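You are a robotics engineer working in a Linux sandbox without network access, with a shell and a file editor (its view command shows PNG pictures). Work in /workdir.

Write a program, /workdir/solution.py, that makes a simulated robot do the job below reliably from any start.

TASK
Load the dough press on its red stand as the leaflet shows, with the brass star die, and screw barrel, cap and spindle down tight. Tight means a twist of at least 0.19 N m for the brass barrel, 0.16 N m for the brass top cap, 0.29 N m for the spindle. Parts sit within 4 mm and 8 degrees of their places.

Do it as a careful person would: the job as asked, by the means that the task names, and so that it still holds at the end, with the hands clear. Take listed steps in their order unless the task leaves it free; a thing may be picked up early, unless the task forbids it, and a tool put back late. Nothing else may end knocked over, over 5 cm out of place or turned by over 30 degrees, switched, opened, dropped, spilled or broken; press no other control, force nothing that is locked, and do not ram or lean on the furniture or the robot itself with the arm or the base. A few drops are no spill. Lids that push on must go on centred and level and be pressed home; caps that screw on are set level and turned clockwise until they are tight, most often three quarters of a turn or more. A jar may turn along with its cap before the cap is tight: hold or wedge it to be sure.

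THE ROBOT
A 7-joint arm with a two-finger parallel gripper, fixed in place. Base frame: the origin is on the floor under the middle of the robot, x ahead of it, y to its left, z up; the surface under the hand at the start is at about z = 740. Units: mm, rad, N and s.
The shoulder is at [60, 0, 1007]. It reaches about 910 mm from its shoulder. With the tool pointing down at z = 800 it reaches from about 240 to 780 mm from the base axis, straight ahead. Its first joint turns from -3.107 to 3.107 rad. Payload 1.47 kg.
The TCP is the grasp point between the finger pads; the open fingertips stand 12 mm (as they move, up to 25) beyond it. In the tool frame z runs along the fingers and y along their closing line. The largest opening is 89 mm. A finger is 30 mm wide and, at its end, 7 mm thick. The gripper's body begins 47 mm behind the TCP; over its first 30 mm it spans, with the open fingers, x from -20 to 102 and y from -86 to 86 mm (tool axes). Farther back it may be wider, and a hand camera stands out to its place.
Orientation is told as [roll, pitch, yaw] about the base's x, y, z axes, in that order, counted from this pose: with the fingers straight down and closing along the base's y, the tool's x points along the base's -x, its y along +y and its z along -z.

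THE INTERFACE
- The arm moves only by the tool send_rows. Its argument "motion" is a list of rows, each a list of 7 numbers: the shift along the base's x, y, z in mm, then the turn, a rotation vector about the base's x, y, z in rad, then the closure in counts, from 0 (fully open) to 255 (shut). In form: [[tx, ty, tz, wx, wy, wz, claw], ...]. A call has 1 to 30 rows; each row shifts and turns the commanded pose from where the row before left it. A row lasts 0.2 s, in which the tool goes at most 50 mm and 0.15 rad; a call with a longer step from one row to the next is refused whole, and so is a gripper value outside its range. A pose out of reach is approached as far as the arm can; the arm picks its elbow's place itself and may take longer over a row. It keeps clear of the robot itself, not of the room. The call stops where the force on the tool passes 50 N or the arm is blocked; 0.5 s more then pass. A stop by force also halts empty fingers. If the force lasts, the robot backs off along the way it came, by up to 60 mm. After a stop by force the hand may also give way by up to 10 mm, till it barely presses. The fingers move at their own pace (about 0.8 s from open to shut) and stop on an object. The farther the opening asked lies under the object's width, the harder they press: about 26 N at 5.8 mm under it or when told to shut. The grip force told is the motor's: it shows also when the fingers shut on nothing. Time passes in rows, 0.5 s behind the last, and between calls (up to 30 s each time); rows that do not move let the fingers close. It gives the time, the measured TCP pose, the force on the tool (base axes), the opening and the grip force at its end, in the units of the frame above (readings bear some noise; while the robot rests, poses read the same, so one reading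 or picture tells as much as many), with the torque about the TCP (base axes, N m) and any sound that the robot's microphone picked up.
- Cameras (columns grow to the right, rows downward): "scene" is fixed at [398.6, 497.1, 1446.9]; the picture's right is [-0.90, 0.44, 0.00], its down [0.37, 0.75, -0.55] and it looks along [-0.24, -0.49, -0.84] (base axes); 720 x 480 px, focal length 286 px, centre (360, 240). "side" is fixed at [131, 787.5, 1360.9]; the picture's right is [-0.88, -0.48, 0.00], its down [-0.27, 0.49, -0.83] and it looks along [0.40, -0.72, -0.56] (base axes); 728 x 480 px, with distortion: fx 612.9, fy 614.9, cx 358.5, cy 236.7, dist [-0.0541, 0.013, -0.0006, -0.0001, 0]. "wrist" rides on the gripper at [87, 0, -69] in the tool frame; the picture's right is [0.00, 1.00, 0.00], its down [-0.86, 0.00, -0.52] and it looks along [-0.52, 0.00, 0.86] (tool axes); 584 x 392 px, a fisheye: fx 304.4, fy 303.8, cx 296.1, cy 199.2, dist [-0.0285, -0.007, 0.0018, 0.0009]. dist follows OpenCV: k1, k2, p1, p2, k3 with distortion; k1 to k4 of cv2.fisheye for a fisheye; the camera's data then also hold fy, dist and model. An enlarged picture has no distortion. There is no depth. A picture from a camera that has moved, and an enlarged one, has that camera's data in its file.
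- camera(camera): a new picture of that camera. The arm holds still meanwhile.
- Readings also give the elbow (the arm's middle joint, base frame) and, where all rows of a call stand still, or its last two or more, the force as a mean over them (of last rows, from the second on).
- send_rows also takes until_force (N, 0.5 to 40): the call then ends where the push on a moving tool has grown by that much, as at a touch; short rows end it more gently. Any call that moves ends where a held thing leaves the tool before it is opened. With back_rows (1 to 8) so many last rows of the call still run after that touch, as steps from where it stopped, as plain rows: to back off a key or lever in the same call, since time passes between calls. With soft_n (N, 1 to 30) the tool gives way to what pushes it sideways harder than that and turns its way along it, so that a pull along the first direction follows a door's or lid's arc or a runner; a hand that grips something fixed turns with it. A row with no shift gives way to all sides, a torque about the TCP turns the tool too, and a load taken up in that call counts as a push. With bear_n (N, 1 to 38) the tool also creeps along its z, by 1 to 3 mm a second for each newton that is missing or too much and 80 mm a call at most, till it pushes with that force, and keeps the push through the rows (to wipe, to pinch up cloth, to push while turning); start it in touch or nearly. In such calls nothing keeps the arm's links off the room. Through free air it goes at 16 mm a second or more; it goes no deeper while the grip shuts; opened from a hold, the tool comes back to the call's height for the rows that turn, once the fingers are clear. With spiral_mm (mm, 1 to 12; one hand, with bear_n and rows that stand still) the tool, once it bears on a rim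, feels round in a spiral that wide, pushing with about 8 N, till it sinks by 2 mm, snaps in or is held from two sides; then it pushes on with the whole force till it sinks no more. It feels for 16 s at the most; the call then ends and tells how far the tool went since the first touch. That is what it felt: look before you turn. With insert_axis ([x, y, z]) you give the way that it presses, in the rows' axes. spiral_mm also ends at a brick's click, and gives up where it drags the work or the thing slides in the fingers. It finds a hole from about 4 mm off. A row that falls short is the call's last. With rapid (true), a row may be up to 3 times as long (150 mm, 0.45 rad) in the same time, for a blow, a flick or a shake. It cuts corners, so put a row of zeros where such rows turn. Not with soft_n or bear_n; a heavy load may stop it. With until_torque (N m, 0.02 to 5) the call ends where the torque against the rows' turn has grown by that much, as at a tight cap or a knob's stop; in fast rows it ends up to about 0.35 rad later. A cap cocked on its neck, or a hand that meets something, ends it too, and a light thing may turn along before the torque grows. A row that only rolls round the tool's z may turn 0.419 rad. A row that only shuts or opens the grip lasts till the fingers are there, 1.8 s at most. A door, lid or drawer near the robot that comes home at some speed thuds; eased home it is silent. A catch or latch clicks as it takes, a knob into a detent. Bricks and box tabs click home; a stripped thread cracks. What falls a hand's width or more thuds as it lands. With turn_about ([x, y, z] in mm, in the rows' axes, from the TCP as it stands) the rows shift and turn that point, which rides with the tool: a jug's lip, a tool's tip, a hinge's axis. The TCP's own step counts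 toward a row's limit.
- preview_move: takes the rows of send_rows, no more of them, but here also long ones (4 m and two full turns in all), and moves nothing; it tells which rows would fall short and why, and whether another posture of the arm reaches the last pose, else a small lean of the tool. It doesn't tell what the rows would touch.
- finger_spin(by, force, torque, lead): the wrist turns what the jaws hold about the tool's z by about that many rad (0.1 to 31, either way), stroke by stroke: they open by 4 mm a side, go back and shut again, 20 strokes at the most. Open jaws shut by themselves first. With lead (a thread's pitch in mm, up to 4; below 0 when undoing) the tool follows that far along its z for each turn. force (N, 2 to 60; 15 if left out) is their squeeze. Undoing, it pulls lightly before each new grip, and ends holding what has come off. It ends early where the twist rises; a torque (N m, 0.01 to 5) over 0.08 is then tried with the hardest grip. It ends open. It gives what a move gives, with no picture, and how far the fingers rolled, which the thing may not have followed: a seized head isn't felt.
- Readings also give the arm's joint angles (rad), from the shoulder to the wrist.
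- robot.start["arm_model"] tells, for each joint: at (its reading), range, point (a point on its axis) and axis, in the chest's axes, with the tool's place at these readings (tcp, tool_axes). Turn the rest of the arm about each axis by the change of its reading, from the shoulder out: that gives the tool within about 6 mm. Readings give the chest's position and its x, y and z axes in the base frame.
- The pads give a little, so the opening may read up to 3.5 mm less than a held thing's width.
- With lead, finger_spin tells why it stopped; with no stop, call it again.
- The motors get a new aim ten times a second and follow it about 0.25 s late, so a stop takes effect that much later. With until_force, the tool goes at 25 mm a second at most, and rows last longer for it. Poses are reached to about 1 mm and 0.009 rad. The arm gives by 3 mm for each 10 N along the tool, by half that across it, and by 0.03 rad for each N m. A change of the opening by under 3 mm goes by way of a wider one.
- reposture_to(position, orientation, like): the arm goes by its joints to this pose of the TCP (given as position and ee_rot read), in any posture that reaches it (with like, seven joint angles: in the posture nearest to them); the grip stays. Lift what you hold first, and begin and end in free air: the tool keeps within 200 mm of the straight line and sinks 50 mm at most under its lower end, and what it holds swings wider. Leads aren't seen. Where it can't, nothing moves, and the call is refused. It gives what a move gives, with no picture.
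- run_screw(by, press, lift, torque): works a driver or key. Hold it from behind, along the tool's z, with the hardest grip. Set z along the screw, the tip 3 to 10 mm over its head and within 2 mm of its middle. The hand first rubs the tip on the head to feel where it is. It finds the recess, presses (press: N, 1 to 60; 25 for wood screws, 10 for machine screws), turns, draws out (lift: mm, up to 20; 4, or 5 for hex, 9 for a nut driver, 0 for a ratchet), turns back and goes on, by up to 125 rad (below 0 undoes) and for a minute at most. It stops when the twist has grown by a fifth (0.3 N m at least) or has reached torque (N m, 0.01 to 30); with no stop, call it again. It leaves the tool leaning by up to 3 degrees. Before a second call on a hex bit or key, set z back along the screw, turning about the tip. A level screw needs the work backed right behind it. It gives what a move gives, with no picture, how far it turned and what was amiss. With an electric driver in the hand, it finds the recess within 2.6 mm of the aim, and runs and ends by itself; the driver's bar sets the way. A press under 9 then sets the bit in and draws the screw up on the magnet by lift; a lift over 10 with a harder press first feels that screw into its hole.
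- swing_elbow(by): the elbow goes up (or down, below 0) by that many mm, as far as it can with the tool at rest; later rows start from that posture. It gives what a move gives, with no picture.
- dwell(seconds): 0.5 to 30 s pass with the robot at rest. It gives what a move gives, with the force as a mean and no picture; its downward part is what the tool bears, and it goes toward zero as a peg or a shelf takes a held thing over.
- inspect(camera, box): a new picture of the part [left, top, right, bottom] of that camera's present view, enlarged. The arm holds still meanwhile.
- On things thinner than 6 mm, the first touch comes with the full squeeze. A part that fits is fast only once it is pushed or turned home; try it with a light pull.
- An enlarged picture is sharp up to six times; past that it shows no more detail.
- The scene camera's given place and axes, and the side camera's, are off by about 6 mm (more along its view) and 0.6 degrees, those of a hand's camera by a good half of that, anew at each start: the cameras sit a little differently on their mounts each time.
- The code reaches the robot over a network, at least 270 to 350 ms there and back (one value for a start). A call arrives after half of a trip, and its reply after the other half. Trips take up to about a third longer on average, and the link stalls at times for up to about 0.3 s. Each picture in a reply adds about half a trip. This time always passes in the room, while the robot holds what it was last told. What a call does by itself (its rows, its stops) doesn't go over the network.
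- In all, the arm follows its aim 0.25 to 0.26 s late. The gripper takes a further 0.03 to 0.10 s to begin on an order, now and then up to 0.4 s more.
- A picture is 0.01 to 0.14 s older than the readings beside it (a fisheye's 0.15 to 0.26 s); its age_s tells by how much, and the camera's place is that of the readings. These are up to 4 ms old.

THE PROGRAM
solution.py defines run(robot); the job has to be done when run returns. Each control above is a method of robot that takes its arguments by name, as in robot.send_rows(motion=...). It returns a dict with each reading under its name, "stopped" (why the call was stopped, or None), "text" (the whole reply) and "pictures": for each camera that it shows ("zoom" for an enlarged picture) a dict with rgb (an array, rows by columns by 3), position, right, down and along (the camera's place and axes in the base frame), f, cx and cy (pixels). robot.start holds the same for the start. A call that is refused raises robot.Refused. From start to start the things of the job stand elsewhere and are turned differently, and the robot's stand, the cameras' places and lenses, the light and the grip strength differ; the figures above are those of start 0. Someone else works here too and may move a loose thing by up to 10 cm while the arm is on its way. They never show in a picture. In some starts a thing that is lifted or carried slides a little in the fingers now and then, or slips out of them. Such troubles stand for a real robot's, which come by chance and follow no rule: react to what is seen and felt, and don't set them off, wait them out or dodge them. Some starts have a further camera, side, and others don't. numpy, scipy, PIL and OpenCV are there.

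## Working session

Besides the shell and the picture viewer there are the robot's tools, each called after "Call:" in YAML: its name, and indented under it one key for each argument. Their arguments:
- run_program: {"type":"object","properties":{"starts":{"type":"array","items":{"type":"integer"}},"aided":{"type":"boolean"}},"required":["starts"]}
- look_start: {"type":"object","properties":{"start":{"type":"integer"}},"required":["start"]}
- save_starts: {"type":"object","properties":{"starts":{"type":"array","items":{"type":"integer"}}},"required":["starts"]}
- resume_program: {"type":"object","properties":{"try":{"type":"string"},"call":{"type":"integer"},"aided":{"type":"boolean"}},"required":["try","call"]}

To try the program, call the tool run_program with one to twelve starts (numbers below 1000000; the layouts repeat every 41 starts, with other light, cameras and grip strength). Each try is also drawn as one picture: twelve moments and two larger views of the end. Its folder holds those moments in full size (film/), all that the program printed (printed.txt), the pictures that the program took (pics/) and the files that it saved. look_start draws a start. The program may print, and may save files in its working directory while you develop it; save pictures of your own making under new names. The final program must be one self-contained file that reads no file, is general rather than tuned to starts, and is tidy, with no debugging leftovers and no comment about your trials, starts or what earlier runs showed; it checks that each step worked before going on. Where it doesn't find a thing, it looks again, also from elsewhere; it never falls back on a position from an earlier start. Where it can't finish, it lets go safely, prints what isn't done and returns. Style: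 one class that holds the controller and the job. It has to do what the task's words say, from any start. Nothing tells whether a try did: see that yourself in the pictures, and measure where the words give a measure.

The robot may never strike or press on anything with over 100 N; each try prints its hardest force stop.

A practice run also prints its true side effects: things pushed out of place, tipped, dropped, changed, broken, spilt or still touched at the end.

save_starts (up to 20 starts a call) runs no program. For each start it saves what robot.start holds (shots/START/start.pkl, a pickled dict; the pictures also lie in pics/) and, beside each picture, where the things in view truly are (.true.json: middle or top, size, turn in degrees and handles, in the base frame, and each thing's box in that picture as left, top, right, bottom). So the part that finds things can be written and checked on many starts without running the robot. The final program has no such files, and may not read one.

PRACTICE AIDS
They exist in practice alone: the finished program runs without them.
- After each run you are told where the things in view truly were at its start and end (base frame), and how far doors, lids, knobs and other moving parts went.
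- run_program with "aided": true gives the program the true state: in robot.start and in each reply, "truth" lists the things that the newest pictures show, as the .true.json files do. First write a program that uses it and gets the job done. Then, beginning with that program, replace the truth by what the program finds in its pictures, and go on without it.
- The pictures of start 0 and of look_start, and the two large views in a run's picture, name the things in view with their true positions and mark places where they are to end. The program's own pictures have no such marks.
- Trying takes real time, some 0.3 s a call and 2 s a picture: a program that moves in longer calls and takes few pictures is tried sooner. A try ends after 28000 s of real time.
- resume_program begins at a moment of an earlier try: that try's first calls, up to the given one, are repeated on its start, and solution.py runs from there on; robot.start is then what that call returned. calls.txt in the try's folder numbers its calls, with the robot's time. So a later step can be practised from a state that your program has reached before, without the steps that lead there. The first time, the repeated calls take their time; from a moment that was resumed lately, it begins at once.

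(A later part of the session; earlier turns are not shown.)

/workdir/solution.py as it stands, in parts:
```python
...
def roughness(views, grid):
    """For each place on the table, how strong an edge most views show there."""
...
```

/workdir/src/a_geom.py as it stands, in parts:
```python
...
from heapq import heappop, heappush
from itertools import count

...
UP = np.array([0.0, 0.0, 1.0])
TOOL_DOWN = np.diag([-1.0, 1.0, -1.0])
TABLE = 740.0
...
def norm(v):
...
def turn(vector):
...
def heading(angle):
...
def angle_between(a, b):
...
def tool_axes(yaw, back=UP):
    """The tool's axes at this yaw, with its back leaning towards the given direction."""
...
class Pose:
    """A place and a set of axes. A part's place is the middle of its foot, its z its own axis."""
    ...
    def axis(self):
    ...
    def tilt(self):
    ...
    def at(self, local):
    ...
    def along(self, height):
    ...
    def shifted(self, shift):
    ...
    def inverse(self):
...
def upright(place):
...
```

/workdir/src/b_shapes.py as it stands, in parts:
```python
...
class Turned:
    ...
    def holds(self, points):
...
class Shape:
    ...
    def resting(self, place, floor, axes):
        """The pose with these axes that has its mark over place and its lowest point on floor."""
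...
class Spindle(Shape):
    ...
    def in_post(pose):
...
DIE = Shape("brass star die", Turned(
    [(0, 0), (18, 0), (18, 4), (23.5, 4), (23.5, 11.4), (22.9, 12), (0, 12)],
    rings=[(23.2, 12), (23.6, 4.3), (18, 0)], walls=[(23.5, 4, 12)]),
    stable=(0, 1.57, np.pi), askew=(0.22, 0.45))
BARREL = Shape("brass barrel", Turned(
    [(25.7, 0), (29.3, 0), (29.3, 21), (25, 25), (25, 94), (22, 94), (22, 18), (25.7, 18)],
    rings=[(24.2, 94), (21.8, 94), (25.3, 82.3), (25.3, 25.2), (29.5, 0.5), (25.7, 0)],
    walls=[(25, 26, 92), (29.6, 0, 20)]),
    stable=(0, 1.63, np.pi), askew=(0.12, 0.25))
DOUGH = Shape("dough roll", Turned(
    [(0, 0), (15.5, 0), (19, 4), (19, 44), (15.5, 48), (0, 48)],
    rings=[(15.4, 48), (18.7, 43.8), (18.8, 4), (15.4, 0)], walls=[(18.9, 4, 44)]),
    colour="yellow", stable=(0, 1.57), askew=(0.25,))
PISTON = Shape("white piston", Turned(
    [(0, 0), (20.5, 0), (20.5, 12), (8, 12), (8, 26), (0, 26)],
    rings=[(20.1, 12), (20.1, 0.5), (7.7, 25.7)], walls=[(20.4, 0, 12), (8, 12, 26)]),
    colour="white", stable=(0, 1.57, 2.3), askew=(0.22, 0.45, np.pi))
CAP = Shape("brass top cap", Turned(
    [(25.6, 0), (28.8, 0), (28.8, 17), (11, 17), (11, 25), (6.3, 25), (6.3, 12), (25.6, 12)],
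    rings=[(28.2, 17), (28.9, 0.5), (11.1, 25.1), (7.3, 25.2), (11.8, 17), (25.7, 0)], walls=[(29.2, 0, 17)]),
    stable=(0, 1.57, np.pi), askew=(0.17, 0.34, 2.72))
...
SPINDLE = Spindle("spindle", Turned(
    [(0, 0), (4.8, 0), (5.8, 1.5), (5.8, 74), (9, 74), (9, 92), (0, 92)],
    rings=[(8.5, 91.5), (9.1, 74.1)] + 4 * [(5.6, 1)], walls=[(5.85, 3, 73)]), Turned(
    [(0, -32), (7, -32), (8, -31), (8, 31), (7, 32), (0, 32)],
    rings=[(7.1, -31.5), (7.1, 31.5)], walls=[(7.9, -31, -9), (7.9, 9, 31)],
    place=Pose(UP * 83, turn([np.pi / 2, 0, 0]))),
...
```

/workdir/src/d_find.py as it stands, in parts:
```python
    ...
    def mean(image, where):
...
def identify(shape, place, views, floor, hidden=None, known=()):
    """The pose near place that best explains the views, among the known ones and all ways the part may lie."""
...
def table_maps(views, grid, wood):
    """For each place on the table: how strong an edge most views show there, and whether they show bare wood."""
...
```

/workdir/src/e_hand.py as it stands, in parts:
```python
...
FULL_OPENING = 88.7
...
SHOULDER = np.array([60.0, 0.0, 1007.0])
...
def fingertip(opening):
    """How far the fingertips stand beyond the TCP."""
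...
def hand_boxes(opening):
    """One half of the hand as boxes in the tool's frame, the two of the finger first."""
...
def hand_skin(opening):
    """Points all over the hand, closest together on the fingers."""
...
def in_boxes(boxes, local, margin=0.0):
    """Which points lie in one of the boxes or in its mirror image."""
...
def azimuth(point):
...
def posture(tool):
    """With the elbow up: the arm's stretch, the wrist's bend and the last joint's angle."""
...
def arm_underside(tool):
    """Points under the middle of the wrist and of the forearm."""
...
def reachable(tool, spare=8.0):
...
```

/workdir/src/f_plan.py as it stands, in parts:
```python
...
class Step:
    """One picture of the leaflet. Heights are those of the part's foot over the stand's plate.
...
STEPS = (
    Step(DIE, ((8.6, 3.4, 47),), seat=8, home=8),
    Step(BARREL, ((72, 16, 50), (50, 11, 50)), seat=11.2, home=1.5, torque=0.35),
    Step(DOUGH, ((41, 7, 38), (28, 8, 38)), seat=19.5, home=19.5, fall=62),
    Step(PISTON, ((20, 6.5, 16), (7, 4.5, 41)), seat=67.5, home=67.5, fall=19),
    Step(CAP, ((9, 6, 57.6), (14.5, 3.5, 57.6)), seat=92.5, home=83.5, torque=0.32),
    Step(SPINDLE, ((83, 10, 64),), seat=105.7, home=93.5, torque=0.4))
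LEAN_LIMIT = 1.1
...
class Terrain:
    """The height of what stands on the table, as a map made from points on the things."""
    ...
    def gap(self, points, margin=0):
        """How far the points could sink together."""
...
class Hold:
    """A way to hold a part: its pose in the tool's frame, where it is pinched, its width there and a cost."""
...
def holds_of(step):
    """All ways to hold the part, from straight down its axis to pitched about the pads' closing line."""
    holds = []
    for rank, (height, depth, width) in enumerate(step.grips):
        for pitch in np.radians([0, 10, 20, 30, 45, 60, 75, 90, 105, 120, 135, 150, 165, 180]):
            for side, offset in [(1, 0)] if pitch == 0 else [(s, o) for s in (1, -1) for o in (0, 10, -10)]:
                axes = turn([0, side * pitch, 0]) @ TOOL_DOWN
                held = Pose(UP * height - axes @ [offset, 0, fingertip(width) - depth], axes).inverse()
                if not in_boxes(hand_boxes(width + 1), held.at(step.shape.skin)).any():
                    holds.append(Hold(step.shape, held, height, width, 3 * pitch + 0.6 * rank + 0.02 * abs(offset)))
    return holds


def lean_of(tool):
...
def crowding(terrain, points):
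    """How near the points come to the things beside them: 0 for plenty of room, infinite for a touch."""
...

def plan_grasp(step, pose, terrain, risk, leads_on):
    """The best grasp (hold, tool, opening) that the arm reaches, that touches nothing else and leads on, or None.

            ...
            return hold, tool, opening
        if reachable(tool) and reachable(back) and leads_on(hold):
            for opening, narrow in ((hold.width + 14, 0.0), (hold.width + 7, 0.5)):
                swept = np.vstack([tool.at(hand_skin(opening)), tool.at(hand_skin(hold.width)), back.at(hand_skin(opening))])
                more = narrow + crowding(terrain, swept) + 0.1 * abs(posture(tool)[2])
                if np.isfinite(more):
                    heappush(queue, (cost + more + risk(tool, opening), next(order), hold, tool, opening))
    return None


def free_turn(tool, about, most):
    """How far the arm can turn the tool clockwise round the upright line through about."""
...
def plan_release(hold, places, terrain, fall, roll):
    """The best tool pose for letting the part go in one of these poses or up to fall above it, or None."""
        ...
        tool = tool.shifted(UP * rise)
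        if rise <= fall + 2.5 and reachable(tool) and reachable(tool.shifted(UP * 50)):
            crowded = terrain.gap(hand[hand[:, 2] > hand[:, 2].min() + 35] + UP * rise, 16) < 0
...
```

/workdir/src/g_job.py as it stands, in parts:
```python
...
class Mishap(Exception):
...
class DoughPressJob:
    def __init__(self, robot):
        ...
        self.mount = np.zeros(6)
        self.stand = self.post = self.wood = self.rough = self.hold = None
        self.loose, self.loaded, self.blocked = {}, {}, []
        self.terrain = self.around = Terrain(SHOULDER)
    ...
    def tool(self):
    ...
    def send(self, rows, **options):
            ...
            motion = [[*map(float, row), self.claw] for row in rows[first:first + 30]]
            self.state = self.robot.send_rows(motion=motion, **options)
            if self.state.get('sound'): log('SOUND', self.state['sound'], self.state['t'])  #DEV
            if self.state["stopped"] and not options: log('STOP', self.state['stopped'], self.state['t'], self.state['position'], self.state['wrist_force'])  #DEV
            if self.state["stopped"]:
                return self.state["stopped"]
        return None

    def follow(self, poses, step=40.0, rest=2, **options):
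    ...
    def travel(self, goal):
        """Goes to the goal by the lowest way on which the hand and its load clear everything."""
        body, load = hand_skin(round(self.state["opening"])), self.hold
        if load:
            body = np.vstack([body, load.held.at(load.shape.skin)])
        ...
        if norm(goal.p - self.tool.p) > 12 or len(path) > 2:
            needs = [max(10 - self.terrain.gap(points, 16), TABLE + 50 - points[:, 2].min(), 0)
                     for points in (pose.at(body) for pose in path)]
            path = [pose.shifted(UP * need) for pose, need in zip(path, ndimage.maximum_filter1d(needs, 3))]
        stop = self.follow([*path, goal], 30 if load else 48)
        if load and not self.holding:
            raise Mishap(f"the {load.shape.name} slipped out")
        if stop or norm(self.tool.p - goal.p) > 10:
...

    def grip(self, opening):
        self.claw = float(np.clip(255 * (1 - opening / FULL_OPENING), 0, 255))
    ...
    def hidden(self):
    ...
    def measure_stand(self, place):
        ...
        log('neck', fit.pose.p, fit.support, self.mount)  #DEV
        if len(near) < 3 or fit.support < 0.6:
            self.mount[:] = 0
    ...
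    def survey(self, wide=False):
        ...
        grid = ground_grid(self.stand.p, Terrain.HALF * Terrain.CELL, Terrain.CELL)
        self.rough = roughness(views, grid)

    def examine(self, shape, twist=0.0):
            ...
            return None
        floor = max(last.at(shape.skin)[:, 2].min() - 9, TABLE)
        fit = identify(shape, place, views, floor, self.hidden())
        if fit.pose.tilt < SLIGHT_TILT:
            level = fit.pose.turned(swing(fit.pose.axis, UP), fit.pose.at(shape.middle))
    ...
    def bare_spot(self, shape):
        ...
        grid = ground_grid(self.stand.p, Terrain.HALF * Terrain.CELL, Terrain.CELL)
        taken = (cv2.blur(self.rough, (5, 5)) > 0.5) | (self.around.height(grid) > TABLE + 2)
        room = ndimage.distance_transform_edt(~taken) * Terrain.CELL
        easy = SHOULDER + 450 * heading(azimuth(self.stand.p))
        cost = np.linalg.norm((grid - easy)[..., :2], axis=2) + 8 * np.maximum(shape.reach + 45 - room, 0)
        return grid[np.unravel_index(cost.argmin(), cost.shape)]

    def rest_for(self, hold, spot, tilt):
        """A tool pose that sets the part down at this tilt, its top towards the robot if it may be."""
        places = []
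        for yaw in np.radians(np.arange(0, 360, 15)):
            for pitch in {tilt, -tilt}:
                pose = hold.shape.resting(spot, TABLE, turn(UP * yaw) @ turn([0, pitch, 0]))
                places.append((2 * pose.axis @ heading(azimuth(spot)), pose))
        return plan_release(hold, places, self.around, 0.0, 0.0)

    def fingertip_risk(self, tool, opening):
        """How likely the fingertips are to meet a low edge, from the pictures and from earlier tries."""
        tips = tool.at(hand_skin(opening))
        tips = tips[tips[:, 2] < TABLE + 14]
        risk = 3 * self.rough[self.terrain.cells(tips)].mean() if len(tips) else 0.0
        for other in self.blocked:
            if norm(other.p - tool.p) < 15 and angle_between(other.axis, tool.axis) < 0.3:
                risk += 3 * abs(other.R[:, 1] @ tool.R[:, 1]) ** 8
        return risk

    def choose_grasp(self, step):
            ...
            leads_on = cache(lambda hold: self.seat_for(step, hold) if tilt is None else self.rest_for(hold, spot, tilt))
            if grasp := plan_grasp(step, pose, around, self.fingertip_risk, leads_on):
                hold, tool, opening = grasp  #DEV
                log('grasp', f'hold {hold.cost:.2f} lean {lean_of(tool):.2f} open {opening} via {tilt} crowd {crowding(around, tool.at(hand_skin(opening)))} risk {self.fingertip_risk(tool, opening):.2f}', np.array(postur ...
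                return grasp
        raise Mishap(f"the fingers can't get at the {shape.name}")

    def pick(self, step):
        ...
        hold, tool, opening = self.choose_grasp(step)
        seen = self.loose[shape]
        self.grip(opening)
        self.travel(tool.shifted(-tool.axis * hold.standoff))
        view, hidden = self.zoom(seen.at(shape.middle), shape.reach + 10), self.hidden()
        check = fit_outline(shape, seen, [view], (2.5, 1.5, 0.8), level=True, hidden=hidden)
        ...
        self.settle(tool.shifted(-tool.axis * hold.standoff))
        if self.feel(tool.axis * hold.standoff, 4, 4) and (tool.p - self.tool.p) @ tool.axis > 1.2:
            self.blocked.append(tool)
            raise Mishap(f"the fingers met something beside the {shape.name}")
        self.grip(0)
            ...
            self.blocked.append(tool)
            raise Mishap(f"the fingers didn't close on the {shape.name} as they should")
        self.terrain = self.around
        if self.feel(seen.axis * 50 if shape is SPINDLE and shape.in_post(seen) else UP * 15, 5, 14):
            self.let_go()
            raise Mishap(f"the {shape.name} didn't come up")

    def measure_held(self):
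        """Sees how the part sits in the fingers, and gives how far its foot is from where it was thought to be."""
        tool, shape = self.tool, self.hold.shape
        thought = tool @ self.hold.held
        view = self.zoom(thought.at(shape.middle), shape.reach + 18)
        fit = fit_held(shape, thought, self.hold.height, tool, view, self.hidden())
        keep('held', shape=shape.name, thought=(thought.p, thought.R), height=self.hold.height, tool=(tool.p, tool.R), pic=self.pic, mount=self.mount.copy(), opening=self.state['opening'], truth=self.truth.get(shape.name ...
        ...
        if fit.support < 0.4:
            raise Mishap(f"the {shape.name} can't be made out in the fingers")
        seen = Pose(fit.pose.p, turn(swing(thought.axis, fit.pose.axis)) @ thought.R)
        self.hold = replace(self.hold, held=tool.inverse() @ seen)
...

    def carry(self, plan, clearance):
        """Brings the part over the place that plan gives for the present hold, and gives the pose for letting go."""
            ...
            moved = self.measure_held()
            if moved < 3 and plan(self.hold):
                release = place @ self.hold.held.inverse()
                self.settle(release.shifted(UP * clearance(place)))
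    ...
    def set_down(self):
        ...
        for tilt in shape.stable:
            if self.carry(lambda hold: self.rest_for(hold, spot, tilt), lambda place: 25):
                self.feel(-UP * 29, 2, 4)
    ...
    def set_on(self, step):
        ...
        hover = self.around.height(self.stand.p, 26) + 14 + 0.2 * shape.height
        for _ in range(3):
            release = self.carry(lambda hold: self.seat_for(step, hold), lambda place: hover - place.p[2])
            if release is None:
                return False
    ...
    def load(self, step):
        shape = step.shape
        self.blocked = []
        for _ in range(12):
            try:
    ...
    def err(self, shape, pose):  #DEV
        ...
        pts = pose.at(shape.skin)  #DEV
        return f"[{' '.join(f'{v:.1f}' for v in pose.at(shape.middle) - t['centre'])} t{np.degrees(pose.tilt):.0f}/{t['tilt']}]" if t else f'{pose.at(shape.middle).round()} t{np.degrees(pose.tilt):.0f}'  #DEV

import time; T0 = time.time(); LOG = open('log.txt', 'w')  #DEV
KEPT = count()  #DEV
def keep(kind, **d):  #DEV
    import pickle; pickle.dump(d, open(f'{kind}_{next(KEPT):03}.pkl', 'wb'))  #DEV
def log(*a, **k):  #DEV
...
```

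```bash
cd /workdir && python - <<'P'
def sub(f,a,b):
    t=open(f).read(); assert t.count(a)==1,(f,a,t.count(a)); open(f,'w').write(t.replace(a,b))
F='src/f_plan.py'
sub(F,"Step(DIE, ((8.6, 3.4, 47),), seat=8, home=8),","Step(DIE, ((8.6, 3.4, 47), (7.3, 2, 47)), seat=8, home=8),")
sub(F,"((41, 7, 38), (28, 8, 38))","((34, 8, 38), (24, 8, 38))")
sub(F,"((83, 10, 64),)","((83, 10, 64), (83, 5, 64))")
sub(F,'''    holds = []
    for rank, (height, depth, width) in enumerate(step.grips):
        for pitch in np.radians([0, 10, 20, 30, 45, 60, 75, 90, 105, 120, 135, 150, 165, 180]):
            for side, offset in [(1, 0)] if pitch == 0 else [(s, o) for s in (1, -1) for o in (0, 10, -10)]:
                axes = turn([0, side * pitch, 0]) @ TOOL_DOWN
                held = Pose(UP * height - axes @ [offset, 0, fingertip(width) - depth], axes).inverse()
                if not in_boxes(hand_boxes(width + 1), held.at(step.shape.skin)).any():
                    holds.append(Hold(step.shape, held, height, width, 3 * pitch + 0.6 * rank + 0.02 * abs(offset)))
    return holds
''','''    shape, holds = step.shape, []

    def add(axes, offset, height, depth, width, cost):
        held = Pose(UP * height - axes @ [offset, 0, fingertip(width) - depth], axes).inverse()
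        if not in_boxes(hand_boxes(width + 1), held.at(shape.skin)).any():
            holds.append(Hold(shape, held, height, width, cost + 0.003 * offset ** 2))

    for rank, grip in enumerate(step.grips):
        add(TOOL_DOWN, 0, *grip, 0.6 * rank)
        for pitch, side, offset in product(np.radians([10, 20, *range(30, 181, 15)]), (1, -1), (0, 8, -8, 13, -13)):
            add(turn([0, side * pitch, 0]) @ TOOL_DOWN, offset, *grip, 3 * pitch + 0.6 * rank)
    if shape is DOUGH:
        for side in (1, -1):
            add(turn([0, np.pi / 2, 0]) @ tool_axes(side * np.pi / 2), 0, shape.height / 2, 8, shape.height, 6.0)
    return holds
''')
sub(F,'''"""All ways to hold the part, from straight down its axis to pitched about the pads' closing line."""''',
 '''"""All ways to hold the part: down its axis, pitched about the pads' closing line, and the dough by its ends."""''')
sub(F,'''def plan_grasp(''','''def arm_gap(terrain, tool):
    return terrain.gap(arm_underside(tool), 56)


def plan_grasp(''')
sub(F,"if reachable(tool) and reachable(back) and leads_on(hold):","if leads_on(hold) and reachable(tool) and reachable(back) and arm_gap(terrain, tool) > 0:")
sub(F,'''                more = narrow + crowding(terrain, swept) + 0.1 * abs(posture(tool)[2])
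                if np.isfinite(more):
                    heappush(queue, (cost + more + risk(tool, opening), next(order), hold, tool, opening))
''','''                more = narrow + crowding(terrain, swept) + 0.1 * abs(posture(tool)[2]) + risk(tool, opening)
                if np.isfinite(more):
                    heappush(queue, (cost + more, next(order), hold, tool, opening))
''')
sub(F,"if rise <= fall + 2.5 and reachable(tool) and reachable(tool.shifted(UP * 50)):","if rise <= fall + 2.5 and reachable(tool) and reachable(tool.shifted(UP * 50)) and arm_gap(terrain, tool) > 0:")
sub('src/a_geom.py',"from itertools import count","from itertools import count, product")

G='src/g_job.py'
sub(G,"self.stand = self.post = self.wood = self.rough = self.hold = None\n        self.loose, self.loaded, self.blocked = {}, {}, []",
      "self.stand = self.post = self.wood = self.rough = self.bare = self.hold = None\n        self.loose, self.loaded, self.tried = {}, {}, []\n        self.drop = None; self.rng = np.random.default_rng(SEED + int(abs(robot.start['wrist_force'][0] * 1000 + robot.start['position'][0] * 10 + robot.start['pictures']['scene']['position'][0] * 10)))  #DEV")
sub(G,'''            self.state = self.robot.send_rows(motion=motion, **options)
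''','''            if self.drop is not None and len(rows) > 8:  #DEV
                for k, row in enumerate(motion):  #DEV
                    if first + k >= self.drop * (len(rows) - 3): row[6] = self.claw = 255 * (1 - (self.hold.width + 12) / FULL_OPENING)  #DEV
            self.state = self.robot.send_rows(motion=motion, **options)
''')
sub(G,'''if self.state["stopped"] and not options: log(''','''if self.state["stopped"] and (not options or 'left' in self.state['stopped'] or 'blocked' in self.state['stopped']): log(''')
sub(G,'''        body, load = hand_skin(round(self.state["opening"])), self.hold
''','''        self.straighten_arm()
        body, load = hand_skin(round(self.state["opening"])), self.hold
''')
sub(G,'''            needs = [max(10 - self.terrain.gap(points, 16), TABLE + 50 - points[:, 2].min(), 0)
                     for points in (pose.at(body) for pose in path)]
''','''            needs = [max(10 - self.terrain.gap(pose.at(body), 16), -arm_gap(self.terrain, pose),
                         TABLE + 50 - pose.at(body)[:, 2].min(), 0) for pose in path]
''')
sub(G,'''        if load and not self.holding:
            raise Mishap(f"the {load''','''        self.drop = None  #DEV
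        if load and not self.holding:
            raise Mishap(f"the {load''')
sub(G,'''    def grip(self, opening):''','''    def straighten_arm(self):
        """Swings the elbow back up if it has wandered to one side."""
        side = np.cross(UP, heading(azimuth(self.tool.along(-247))))
        if abs((self.state["elbow"] - SHOULDER) @ side) > 90:
            log('elbow', self.state['elbow'], np.array(self.state['joint angles']), end=' -> ')  #DEV
            self.state = self.robot.swing_elbow(by=300)
            log(self.state['elbow'], np.array(self.state['joint angles']), self.state['stopped'], np.array(posture(self.tool)))  #DEV

    def grip(self, opening):''')
sub(G,"if len(near) < 3 or fit.support < 0.6:","if len(near) < 3 or fit.support < 0.8:")
sub(G,"self.rough = roughness(views, grid)","self.rough, self.bare = table_maps(views, grid, self.wood)\n        keep('table', rough=self.rough.astype(np.float16), bare=self.bare, stand=(self.stand.p, self.stand.R), mount=self.mount.copy(), wood=self.wood, loose={s.name: (p.p, p.R) for s, p in self.loose.items()})  #DEV")
sub(G,'''        floor = max(last.at(shape.skin)[:, 2].min() - 9, TABLE)
        fit = identify(shape, place, views, floor, self.hidden())
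''','''        lowest = last.at(shape.skin)[:, 2].min()
        fit = identify(shape, place, views, TABLE if lowest < TABLE + 30 else lowest - 9, self.hidden(), [last])
''')
sub(G,'''        taken = (cv2.blur(self.rough, (5, 5)) > 0.5) | (self.around.height(grid) > TABLE + 2)
        room = ndimage.distance_transform_edt(~taken) * Terrain.CELL
        easy = SHOULDER + 450 * heading(azimuth(self.stand.p))
        cost = np.linalg.norm((grid - easy)[..., :2], axis=2) + 8 * np.maximum(shape.reach + 45 - room, 0)
''','''        room = ndimage.distance_transform_edt(self.bare & (self.around.height(grid) < TABLE + 2)) * Terrain.CELL
        cost = (np.abs(np.linalg.norm((grid - SHOULDER)[..., :2], axis=2) - 480)
                + 0.3 * np.linalg.norm((grid - self.stand.p)[..., :2], axis=2)
                + 8 * np.maximum(shape.reach + 40 - room, 0) + 2 * np.maximum(130 - room, 0))
''')
sub(G,'''        """A tool pose that sets the part down at this tilt, its top towards the robot if it may be."""
        places = []
        for yaw in np.radians(np.arange(0, 360, 15)):
            for pitch in {tilt, -tilt}:
                pose = hold.shape.resting(spot, TABLE, turn(UP * yaw) @ turn([0, pitch, 0]))
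                places.append((2 * pose.axis @ heading(azimuth(spot)), pose))
        return plan_release(hold, places, self.around, 0.0, 0.0)

    def fingertip_risk(self, tool, opening):
        """How likely the fingertips are to meet a low edge, from the pictures and from earlier tries."""
        tips = tool.at(hand_skin(opening))
        tips = tips[tips[:, 2] < TABLE + 14]
        risk = 3 * self.rough[self.terrain.cells(tips)].mean() if len(tips) else 0.0
        for other in self.blocked:
            if norm(other.p - tool.p) < 15 and angle_between(other.axis, tool.axis) < 0.3:
                risk += 3 * abs(other.R[:, 1] @ tool.R[:, 1]) ** 8
        return risk
''','''        """A tool pose that sets the part down at this tilt. If it lies, its top should point half towards the robot."""
        places = []
        for yaw, pitch in product(np.radians(np.arange(0, 360, 15)), {tilt, -tilt}):
            pose = hold.shape.resting(spot, TABLE, turn(UP * yaw) @ turn([0, pitch, 0]))
            if lean_of(tool := pose @ hold.held.inverse()) < LEAN_LIMIT:
                places.append((6 * abs(pose.axis @ heading(azimuth(spot)) + 0.6) + self.clutter(tool, hold.width), pose))
        return plan_release(hold, places, self.around, 0.0, 0.0)

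    def clutter(self, tool, opening):
        """How likely the pictures make it that the fingertips meet a low edge, or the hand a low thing."""
        local = hand_skin(opening)
        points = tool.at(local)
        cells = self.terrain.cells(points)
        tips, low = points[:, 2] < TABLE + 14, (points[:, 2] < TABLE + 45) & (local[:, 2] < -30)
        return 3 * self.rough[cells][tips].sum() / max(tips.sum(), 1) + 0.03 * (low & ~self.bare[cells]).sum()

    def grasp_risk(self, tool, opening):
        """What speaks against this grasp: the clutter, and failed tries like it. Two of these rule it out."""
        failed = sum(abs(other.R[:, 1] @ tool.R[:, 1]) ** 8 for other in self.tried
                     if norm(other.p - tool.p) < 20 and angle_between(other.axis, tool.axis) < 0.3)
        return self.clutter(tool, opening) + (3 * failed if failed < 1.3 else np.inf)
''')
sub(G,"self.fingertip_risk, leads_on)","self.grasp_risk, leads_on)")
sub(G,"risk {self.fingertip_risk(tool, opening):.2f}","risk {self.grasp_risk(tool, opening):.2f}")
sub(G,'''        raise Mishap(f"the fingers can't get at the {shape.name}")''','''        self.tried.clear()
        raise Mishap(f"the fingers can't get at the {shape.name}")''')
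sub(G,'''        seen = self.loose[shape]
        self.grip(opening)
''','''        seen = self.loose[shape]
        self.tried.append(tool)
        self.grip(opening)
''')
sub(G,'''        if self.feel(tool.axis * hold.standoff, 4, 4) and (tool.p - self.tool.p) @ tool.axis > 1.2:
            self.blocked.append(tool)
''','''        if self.feel(tool.axis * hold.standoff, 4, 4) and (tool.p - self.tool.p) @ tool.axis > 1.2 + lean_of(tool):
            log('met', tool.p - self.tool.p, self.state['wrist_force'])  #DEV
''')
sub(G,'''            self.blocked.append(tool)
            raise Mishap(f"the fingers didn't close''','''            raise Mishap(f"the fingers didn't close''')
sub(G,'''        if self.feel(seen.axis * 50 if shape is SPINDLE and shape.in_post(seen) else UP * 15, 5, 14):
            self.let_go()
            raise Mishap(f"the {shape.name} didn't come up")
''','''        if self.feel(seen.axis * 50 if shape is SPINDLE and shape.in_post(seen) else UP * 15, 5, 14):
            log('lift stop', self.state['stopped'], self.tool.p - tool.p, self.state['wrist_force'], self.state['opening'])  #DEV
            if not self.holding:
                raise Mishap(f"the {shape.name} slipped out")
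            if self.state["wrist_force"][2] < -6:
                self.feel(tool.p - self.tool.p, 2, 25)
                self.let_go()
                raise Mishap(f"the {shape.name} didn't come up")
        self.tried.pop()
''')
sub(G,"        self.blocked = []\n","        self.tried.clear()\n        self.drops = int(shape.name in DROP)  #DEV\n")
sub(G,'''        for _ in range(3):
            release = self.carry(lambda hold: self.seat_for(step, hold), lambda place: hover - place.p[2])
''','''        if self.drops and self.seat_for(step, self.hold): self.drops -= 1; self.drop = self.rng.uniform(0.5, 1.0); log('INJECT', shape.name, f'{self.drop:.2f}', self.state['t'])  #DEV
        for _ in range(3):
            release = self.carry(lambda hold: self.seat_for(step, hold), lambda place: hover - place.p[2])
''')
sub(G,"KEPT = count()  #DEV\n","KEPT = count()  #DEV\nSEED, DROP = 0, ()  #DEV\n")
sub(G,'''        return f"[{' '.join(f'{v:.1f}' for v in pose.at(shape.middle) - t['centre'])} t{np.degrees(pose.tilt):.0f}/{t['tilt']}]" if t''','''        return f"[{' '.join(f'{v:.1f}' for v in pose.at(shape.middle) - t['centre'])} t{np.degrees(pose.tilt):.0f}/{t['tilt']}]" if t''')
P
python - <<'P'
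import json,glob
print(json.load(open(glob.glob('/workdir/shots/7/pics/*scene*.true.json')[0]))[:3] if glob.glob('/workdir/shots/7/pics/*scene*.true.json') else glob.glob('/workdir/shots/7/*'))
P
ls shots/7 shots/7/* runs/014_start13
```

```text
shots/7/start.pkl

runs/014_start13:
calls.txt
film.png
info.json
printed.txt
solution.py

shots/7:
pics
start.pkl

shots/7/pics:
000_scene.json
000_scene.png
000_scene.true.json
000_side.json
000_side.png
000_side.true.json
000_wrist.json
000_wrist.png
000_wrist.true.jsonTraceback (most recent call last):
  File "<stdin>", line 2, in <module>
KeyError: slice(None, 3, None)
```

```bash
cd /workdir && python - <<'P'
def sub(f,a,b):
    t=open(f).read(); assert t.count(a)==1,(f,a,t.count(a)); open(f,'w').write(t.replace(a,b))
G='src/g_job.py'
sub(G,'''"""Sees how the part sits in the fingers, and gives how far its foot is from where it was thought to be."""''','''"""Sees how the part sits in the fingers. Gives how far its foot is from where it was thought to be, or None."""''')
sub(G,'''            raise Mishap(f"the {shape.name} can't be made out in the fingers")
''','''            return None
''')
sub(G,"def carry(self, plan, clearance):","def carry(self, plan, clearance, exact=True):")
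sub(G,'''            if moved < 3 and plan(self.hold):
''','''            if moved is None and exact:
                raise Mishap(f"the {self.hold.shape.name} can't be made out in the fingers")
            if moved is None or (moved < 3 and plan(self.hold)):
''')
sub(G,"self.rest_for(hold, spot, tilt), lambda place: 25):","self.rest_for(hold, spot, tilt), lambda place: 25, exact=False):")
P
cat > t5.py <<'P'
from dev import *
import sys
class R: 
    start=pickle.load(open('/workdir/shots/7/start.pkl','rb'))
def log(*a,**k): pass
import dev; dev.log=log
seed=int(sys.argv[1]); rng=np.random.default_rng(seed)
stands=[]
for s in range(31):
    try:
        m,p,yaw=pickle.load(open('/workdir/v/cal.pkl','rb'))[s]; stands.append((s,p,yaw))
    except Exception as e: pass
if len(sys.argv)>3 and sys.argv[3]=='show':
    for s,p,y in stands: print(s,p,np.degrees(y).round(),np.degrees(azimuth(p)).round(),norm((p-SHOULDER)[:2]).__round__())
for n in range(int(sys.argv[2])):
    s,p,yaw=stands[rng.integers(len(stands))]
    k=rng.integers(6); step=STEPS[k]; shape=step.shape
    job=DoughPressJob(R); job.stand=Pose(p,turn(UP*yaw))
    job.rough=np.zeros((801,801)); job.bare=np.ones((801,801),bool)
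    for st in STEPS[:k]: job.loaded[st.shape]=upright(job.stand.along(st.home))
    tilt=rng.choice({DIE:[0,np.pi,np.pi],BARREL:[1.63,1.63,np.pi],DOUGH:[1.57],PISTON:[0,2.3,2.3,1.57],CAP:[0,np.pi,2.72],SPINDLE:[1.53]}[shape])
    while True:
        r=rng.uniform(60,200); a=rng.uniform(0,6.283); loc=r*heading(a)
        pose=shape.resting(job.stand.at(loc),TABLE,turn(UP*rng.uniform(0,6.283))@turn([0,tilt,0]))
        q=job.stand.local(pose.at(shape.skin))
        if not ((np.abs(q[:,0])<55)&(np.abs(q[:,1])<61)).any() and q[:,0].max()<170: break
    job.loose[shape]=pose; hist=[]; t0=time.time()
    for it in range(5):
        job.map_terrain(shape)
        try: hold,tool,opening=job.choose_grasp(step)
        except Mishap: hist.append('NOGRASP'); break
        hist.append(f'g{lean_of(tool):.1f}(b{posture(tool)[1]:.1f},r{posture(tool)[2]:.1f})')
        if (rel:=job.seat_for(step,hold)): hist.append(f'SEAT{lean_of(rel):.1f}'); break
        spot=job.bare_spot(shape)
        for tl in shape.stable:
            if (rel:=job.rest_for(hold,spot,tl)): break
        job.loose[shape]=rel@hold.held; hist.append(f'r{lean_of(rel):.1f}->{tl:.1f}')
    else: hist.append('LOOP')
    print(shape.name[-6:],f't{tilt:.1f} s{s}',loc[:2].round(),f'ax{pose.axis@heading(azimuth(pose.p)):.1f}',' '.join(hist),f'{time.time()-t0:.0f}s',flush=True)
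P
ls v | head -30; python t5.py 0 12 show
```

```text
barrel.pkl
cal.pkl
cap.pkl
die.pkl
dough.pkl
fits0.pkl
fits1.pkl
m.png
m1.png
m2.png
m3.png
o0
o0.txt
o1
o1.txt
piston.pkl
spindle.pkl
stands.pkl
0 [569.562 269.569 802.805] -2.0 28.0 576
1 [519.803  20.26  802.387] -2.0 3.0 460
2 [ 629.08  -177.365  803.14 ] -48.0 -17.0 596
3 [620.137 120.471 801.641] -2.0 12.0 573
4 [519.845 119.695 802.488] 2.0 15.0 475
5 [519.575 220.018 802.542] -2.0 26.0 510
6 [519.95  219.523 803.439] -2.0 26.0 510
7 [519.585 319.954 802.913] -2.0 35.0 560
8 [519.532 320.318 802.052] -2.0 35.0 560
9 [519.661 319.39  802.948] -2.0 35.0 560
10 [520.465 220.353 801.847] -4.0 26.0 510
11 [569.883 269.733 802.29 ] -2.0 28.0 577
12 [570.017 270.604 801.561] -4.0 28.0 577
13 [520.297 320.255 802.059] -2.0 35.0 561
14 [569.986 269.973 803.202] -2.0 28.0 577
15 [520.191 270.016 802.983] -2.0 30.0 534
16 [570.047 320.196 802.234] -2.0 32.0 602
17 [519.804 320.19  802.231] -4.0 35.0 560
18 [569.693  70.111 802.536] -2.0 8.0 514
19 [ 381.585 -495.2    801.965] -46.0 -57.0 590
20 [519.705 219.929 802.619] -2.0 26.0 510
21 [520.276 320.219 802.046] -2.0 35.0 561
22 [520.099 319.55  802.658] -2.0 35.0 560
23 [519.088 320.352 802.987] -2.0 35.0 560
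24 [565.176 310.65  802.489] 48.0 32.0 593
25 [519.925 319.813 802.251] -2.0 35.0 560
26 [495.49  452.396 801.684] 40.0 46.0 628
27 [569.46   70.045 802.243] -2.0 8.0 514
28 [519.198 320.244 802.357] -2.0 35.0 560
29 [569.497 320.553 802.803] -2.0 32.0 602
30 [423.779 522.639 803.013] 42.0 55.0 637
piston t2.3 s26 [-147. -117.] ax-0.5 g1.0(b1.0,r-2.4) r0.3->1.6 g0.5(b0.4,r-1.2) SEAT1.0 5s
piston t2.3 s8 [  77. -175.] ax0.7 g0.1(b0.7,r0.3) r0.8->1.6 g0.5(b0.3,r-1.3) SEAT1.0 9s
pindle t1.5 s12 [-175.  -47.] ax0.1 g0.5(b0.9,r-0.7) r0.5->1.5 g0.7(b0.7,r2.3) r0.7->1.5 g0.7(b0.7,r2.3) r0.7->1.5 g0.7(b0.7,r2.3) r0.7->1.5 g0.7(b0.7,r2.3) r0.7->1.5 LOOP 64s
h roll t1.6 s14 [-113. -100.] ax-0.5 g1.1(b1.2,r2.5) SEAT0.5 2s
pindle t1.5 s14 [ -78. -181.] ax-0.8 g0.5(b0.3,r1.3) r0.5->1.5 g0.7(b0.7,r2.3) r0.7->1.5 g0.7(b0.7,r2.3) r0.7->1.5 g0.7(b0.7,r2.3) r0.7->1.5 g0.7(b0.7,r2.3) r0.7->1.5 LOOP 77s
op cap t2.7 s26 [-103.    9.] ax0.0 g1.0(b0.9,r-2.7) r0.3->1.6 g1.1(b1.1,r-2.4) SEAT0.5 9s
ar die t3.1 s12 [-99. -48.] ax0.0 g1.0(b1.0,r-2.7) r0.5->1.6 g0.8(b0.7,r2.4) SEAT0.8 16s
piston t2.3 s22 [ 89. -73.] ax0.4 g0.1(b0.6,r-1.1) r0.8->1.6 g0.5(b0.3,r-1.3) SEAT1.0 12s
op cap t3.1 s10 [ 21. 170.] ax0.0 g1.0(b1.5,r2.3) r0.5->1.6 g1.0(b1.0,r-2.6) SEAT0.5 5s
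h roll t1.6 s17 [-48. -90.] ax0.7 g0.0(b0.6,r2.4) r0.0->1.6 g1.1(b1.1,r2.4) SEAT0.5 27s
pindle t1.5 s23 [88. 68.] ax-1.0 g0.0(b1.1,r-0.2) r0.0->1.5 g0.5(b0.4,r-1.3) r0.5->1.5 g0.7(b0.7,r2.3) r0.7->1.5 g0.7(b0.7,r2.3) r0.7->1.5 g0.7(b0.7,r2.3) r0.7->1.5 LOOP 78s
pindle t1.5 s23 [-87. -82.] ax0.7 g0.0(b0.4,r0.7) r0.0->1.5 g0.7(b0.7,r2.3) r0.7->1.5 g0.7(b0.7,r2.3) r0.7->1.5 g0.7(b0.7,r2.3) r0.7->1.5 g0.7(b0.7,r2.3) r0.7->1.5 LOOP 75s
```

```bash
cd /workdir && cat > t6.py <<'P'
from dev import *
class R: 
    start=pickle.load(open('/workdir/shots/7/start.pkl','rb'))
import dev; dev.log=lambda *a,**k:None
step=STEPS[5]; shape=SPINDLE
for p in ([519.8,20,802],[520,320,802],[570,320,802],[424,523,802]):
    job=DoughPressJob(R); job.stand=Pose(np.array(p,float),np.eye(3))
    job.rough=np.zeros((801,801)); job.bare=np.ones((801,801),bool)
    for st in STEPS[:5]: job.loaded[st.shape]=upright(job.stand.along(st.home))
    job.map_terrain(shape)
    for h in holds_of(step):
        if h.cost<3.2 and abs(h.held.at([0,0,83])[0])<1 and h.held.at([0,0,83])[2]<10:
            pitch=np.degrees(np.arctan2(h.held.axis[0],-h.held.axis[2]))
            rooms=[]
            for yaw in np.radians(np.arange(0,360,30)):
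                place=Pose(job.stand.along(step.seat),turn(UP*yaw)); t=place@h.held.inverse()
                rooms.append(free_turn(t,place.p,4.5) if reachable(t) else -1)
            print(p,f'{pitch:.0f}',np.round(rooms,1),job.seat_for(step,h) is not None)
P
python t6.py
```

```text
(no output)
```

```bash
cd /workdir && sed -i 's/ and h.held.at(\[0,0,83\])\[2\]<10:/ and h.held.at([0,0,83])[2]>13:/' t6.py && python t6.py; python -c "
from dev import *
print(fingertip(64))
for h in holds_of(STEPS[5])[:12]: print(h.cost,h.held.at([0,0,83]))"
```

```text
[519.8, 20, 802] 0 [-1.  -1.   0.3  0.9  1.2  1.8  2.4  3.   3.3  3.9  4.5  4.5] True
[519.8, 20, 802] 10 [-1.  -1.   0.3  0.6  1.2  1.8  2.4  2.7  3.3  3.9  4.5  4.5] True
[519.8, 20, 802] -10 [-1.  -1.   0.3  0.9  1.5  1.8  2.4  3.   3.6  3.9  4.5  4.5] True
[519.8, 20, 802] 20 [-1.  -1.   0.   0.6  1.2  1.8  2.1  2.7  3.3  3.9  4.2  4.5] True
[519.8, 20, 802] -20 [-1.   0.   0.3  0.9  1.5  2.1  2.4  3.   3.6  4.2  4.5  4.5] True
[519.8, 20, 802] 30 [-1.  -1.   0.   0.6  1.2  1.5  2.1  2.7  3.3  3.6  4.2  4.5] True
[519.8, 20, 802] -30 [-1.   0.   0.6  1.2  1.5  2.1  2.7  3.3  3.6  4.2  4.5  4.5] True
[519.8, 20, 802] 45 [-1.  -1.   0.   0.6  1.2  1.5 -1.   0.   0.6  1.2  1.8  2.1] True
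[519.8, 20, 802] -45 [-1.   0.   0.6  1.2  1.8  2.1  2.7  3.3  3.9  4.2  4.5  4.5] True
[520, 320, 802] 0 [ 4.5 -1.  -1.   0.3  0.6  1.2  1.8  2.4  2.7  3.3  3.9  4.5] True
[520, 320, 802] 10 [ 4.5 -1.  -1.   0.3  0.6  1.2  1.8  2.4  2.7  3.3  3.9  4.5] True
[520, 320, 802] -10 [ 4.5 -1.  -1.   0.3  0.9  1.2  1.8  2.4  3.   3.3  3.9  4.5] True
[520, 320, 802] 20 [ 4.5 -1.  -1.   0.   0.6  1.2  1.8  2.1  2.7  3.3  3.9  4.2] True
[520, 320, 802] -20 [ 4.5 -1.   0.   0.3  0.9  1.5  2.1  2.4  3.   3.6  4.2  4.5] True
[520, 320, 802] 30 [-1.  -1.  -1.   0.   0.6  1.2  1.5  2.1  2.7  3.3  3.6  4.2] True
[520, 320, 802] -30 [ 1.5 -1.   0.   0.6  0.9  1.5 -1.  -1.  -1.   0.   0.6  1.2] True
[520, 320, 802] 45 [-1.  -1.  -1.  -1.   0.3  0.9  1.2 -1.   0.   0.6  1.2  1.5] False
[520, 320, 802] -45 [ 1.2 -1.   0.   0.6  1.2  1.5 -1.  -1.  -1.  -1.   0.3  0.9] False
[570, 320, 802] 0 [ 4.5 -1.  -1.   0.3  0.9  1.2  1.8  2.4  3.   3.3  3.9  4.5] True
[570, 320, 802] 10 [ 4.5 -1.  -1.   0.3  0.6  1.2  1.8  2.4  2.7  3.3  3.9  4.5] True
[570, 320, 802] -10 [ 4.5 -1.  -1.   0.3  0.9  1.5  1.8  2.4  3.   3.6  3.9  4.5] True
[570, 320, 802] 20 [-1.  -1.  -1.   0.   0.6  0.9  1.5  2.1  2.7  3.   3.6  4.2] True
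[570, 320, 802] -20 [ 1.5 -1.   0.   0.3  0.9  1.5 -1.  -1.  -1.   0.   0.6  0.9] True
[570, 320, 802] 30 [-1.  -1.  -1.  -1.   0.3  0.9  1.2  1.8  2.4  3.   3.3 -1. ] True
[570, 320, 802] -30 [ 1.2 -1.   0.   0.6  1.2 -1.  -1.  -1.  -1.  -1.   0.3  0.9] False
[570, 320, 802] 45 [-1.  -1.  -1.  -1.   0.   0.6  1.2 -1.   0.   0.6  1.2 -1. ] False
[570, 320, 802] -45 [ 1.2 -1.   0.   0.6  1.2 -1.  -1.  -1.  -1.  -1.   0.   0.6] False
[424, 523, 802] 0 [ 4.5  4.5 -1.   0.   0.3  0.9  1.5  2.1  2.4  3.   3.6  4.2] True
[424, 523, 802] 10 [ 4.2 -1.  -1.  -1.   0.   0.6  1.2  1.5  2.1  2.7  3.3  3.6] True
[424, 523, 802] -10 [ 1.2  1.5 -1.   0.   0.6  0.9  1.5 -1.  -1.  -1.   0.   0.6] False
[424, 523, 802] 20 [-1.  -1.  -1.  -1.  -1.   0.3  0.9  1.2  1.8  2.4  3.   3.3] True
[424, 523, 802] -20 [ 0.9  1.2 -1.   0.   0.6  1.2 -1.  -1.  -1.  -1.  -1.   0.3] False
[424, 523, 802] 30 [-1.  -1.  -1.  -1.  -1.   0.   0.6  1.2  1.8  2.1  2.7  3.3] True
[424, 523, 802] -30 [ 0.6  1.2 -1.   0.   0.6  1.2 -1.  -1.  -1.  -1.  -1.   0. ] False
[424, 523, 802] 45 [-1.  -1.  -1.  -1.  -1.   0.   0.6  1.2 -1.   0.3  0.9  1.2] False
[424, 523, 802] -45 [ 0.6  1.2 -1.   0.3  0.9  1.2 -1.  -1.  -1.  -1.  -1.   0. ] False
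20.359983987187185
0.0 [ 0.    0.   10.36]
0.5235987755982988 [ 0.    0.   10.36]
0.7155987755982989 [ 8.    0.   10.36]
0.7155987755982989 [-8.    0.   10.36]
1.0305987755982988 [13.    0.   10.36]
1.0305987755982988 [-13.     0.    10.36]
0.5235987755982988 [ 0.    0.   10.36]
0.7155987755982989 [ 8.    0.   10.36]
0.7155987755982989 [-8.    0.   10.36]
1.0305987755982988 [13.    0.   10.36]
1.0305987755982988 [-13.     0.    10.36]
1.0471975511965976 [-0.    0.   10.36]
```

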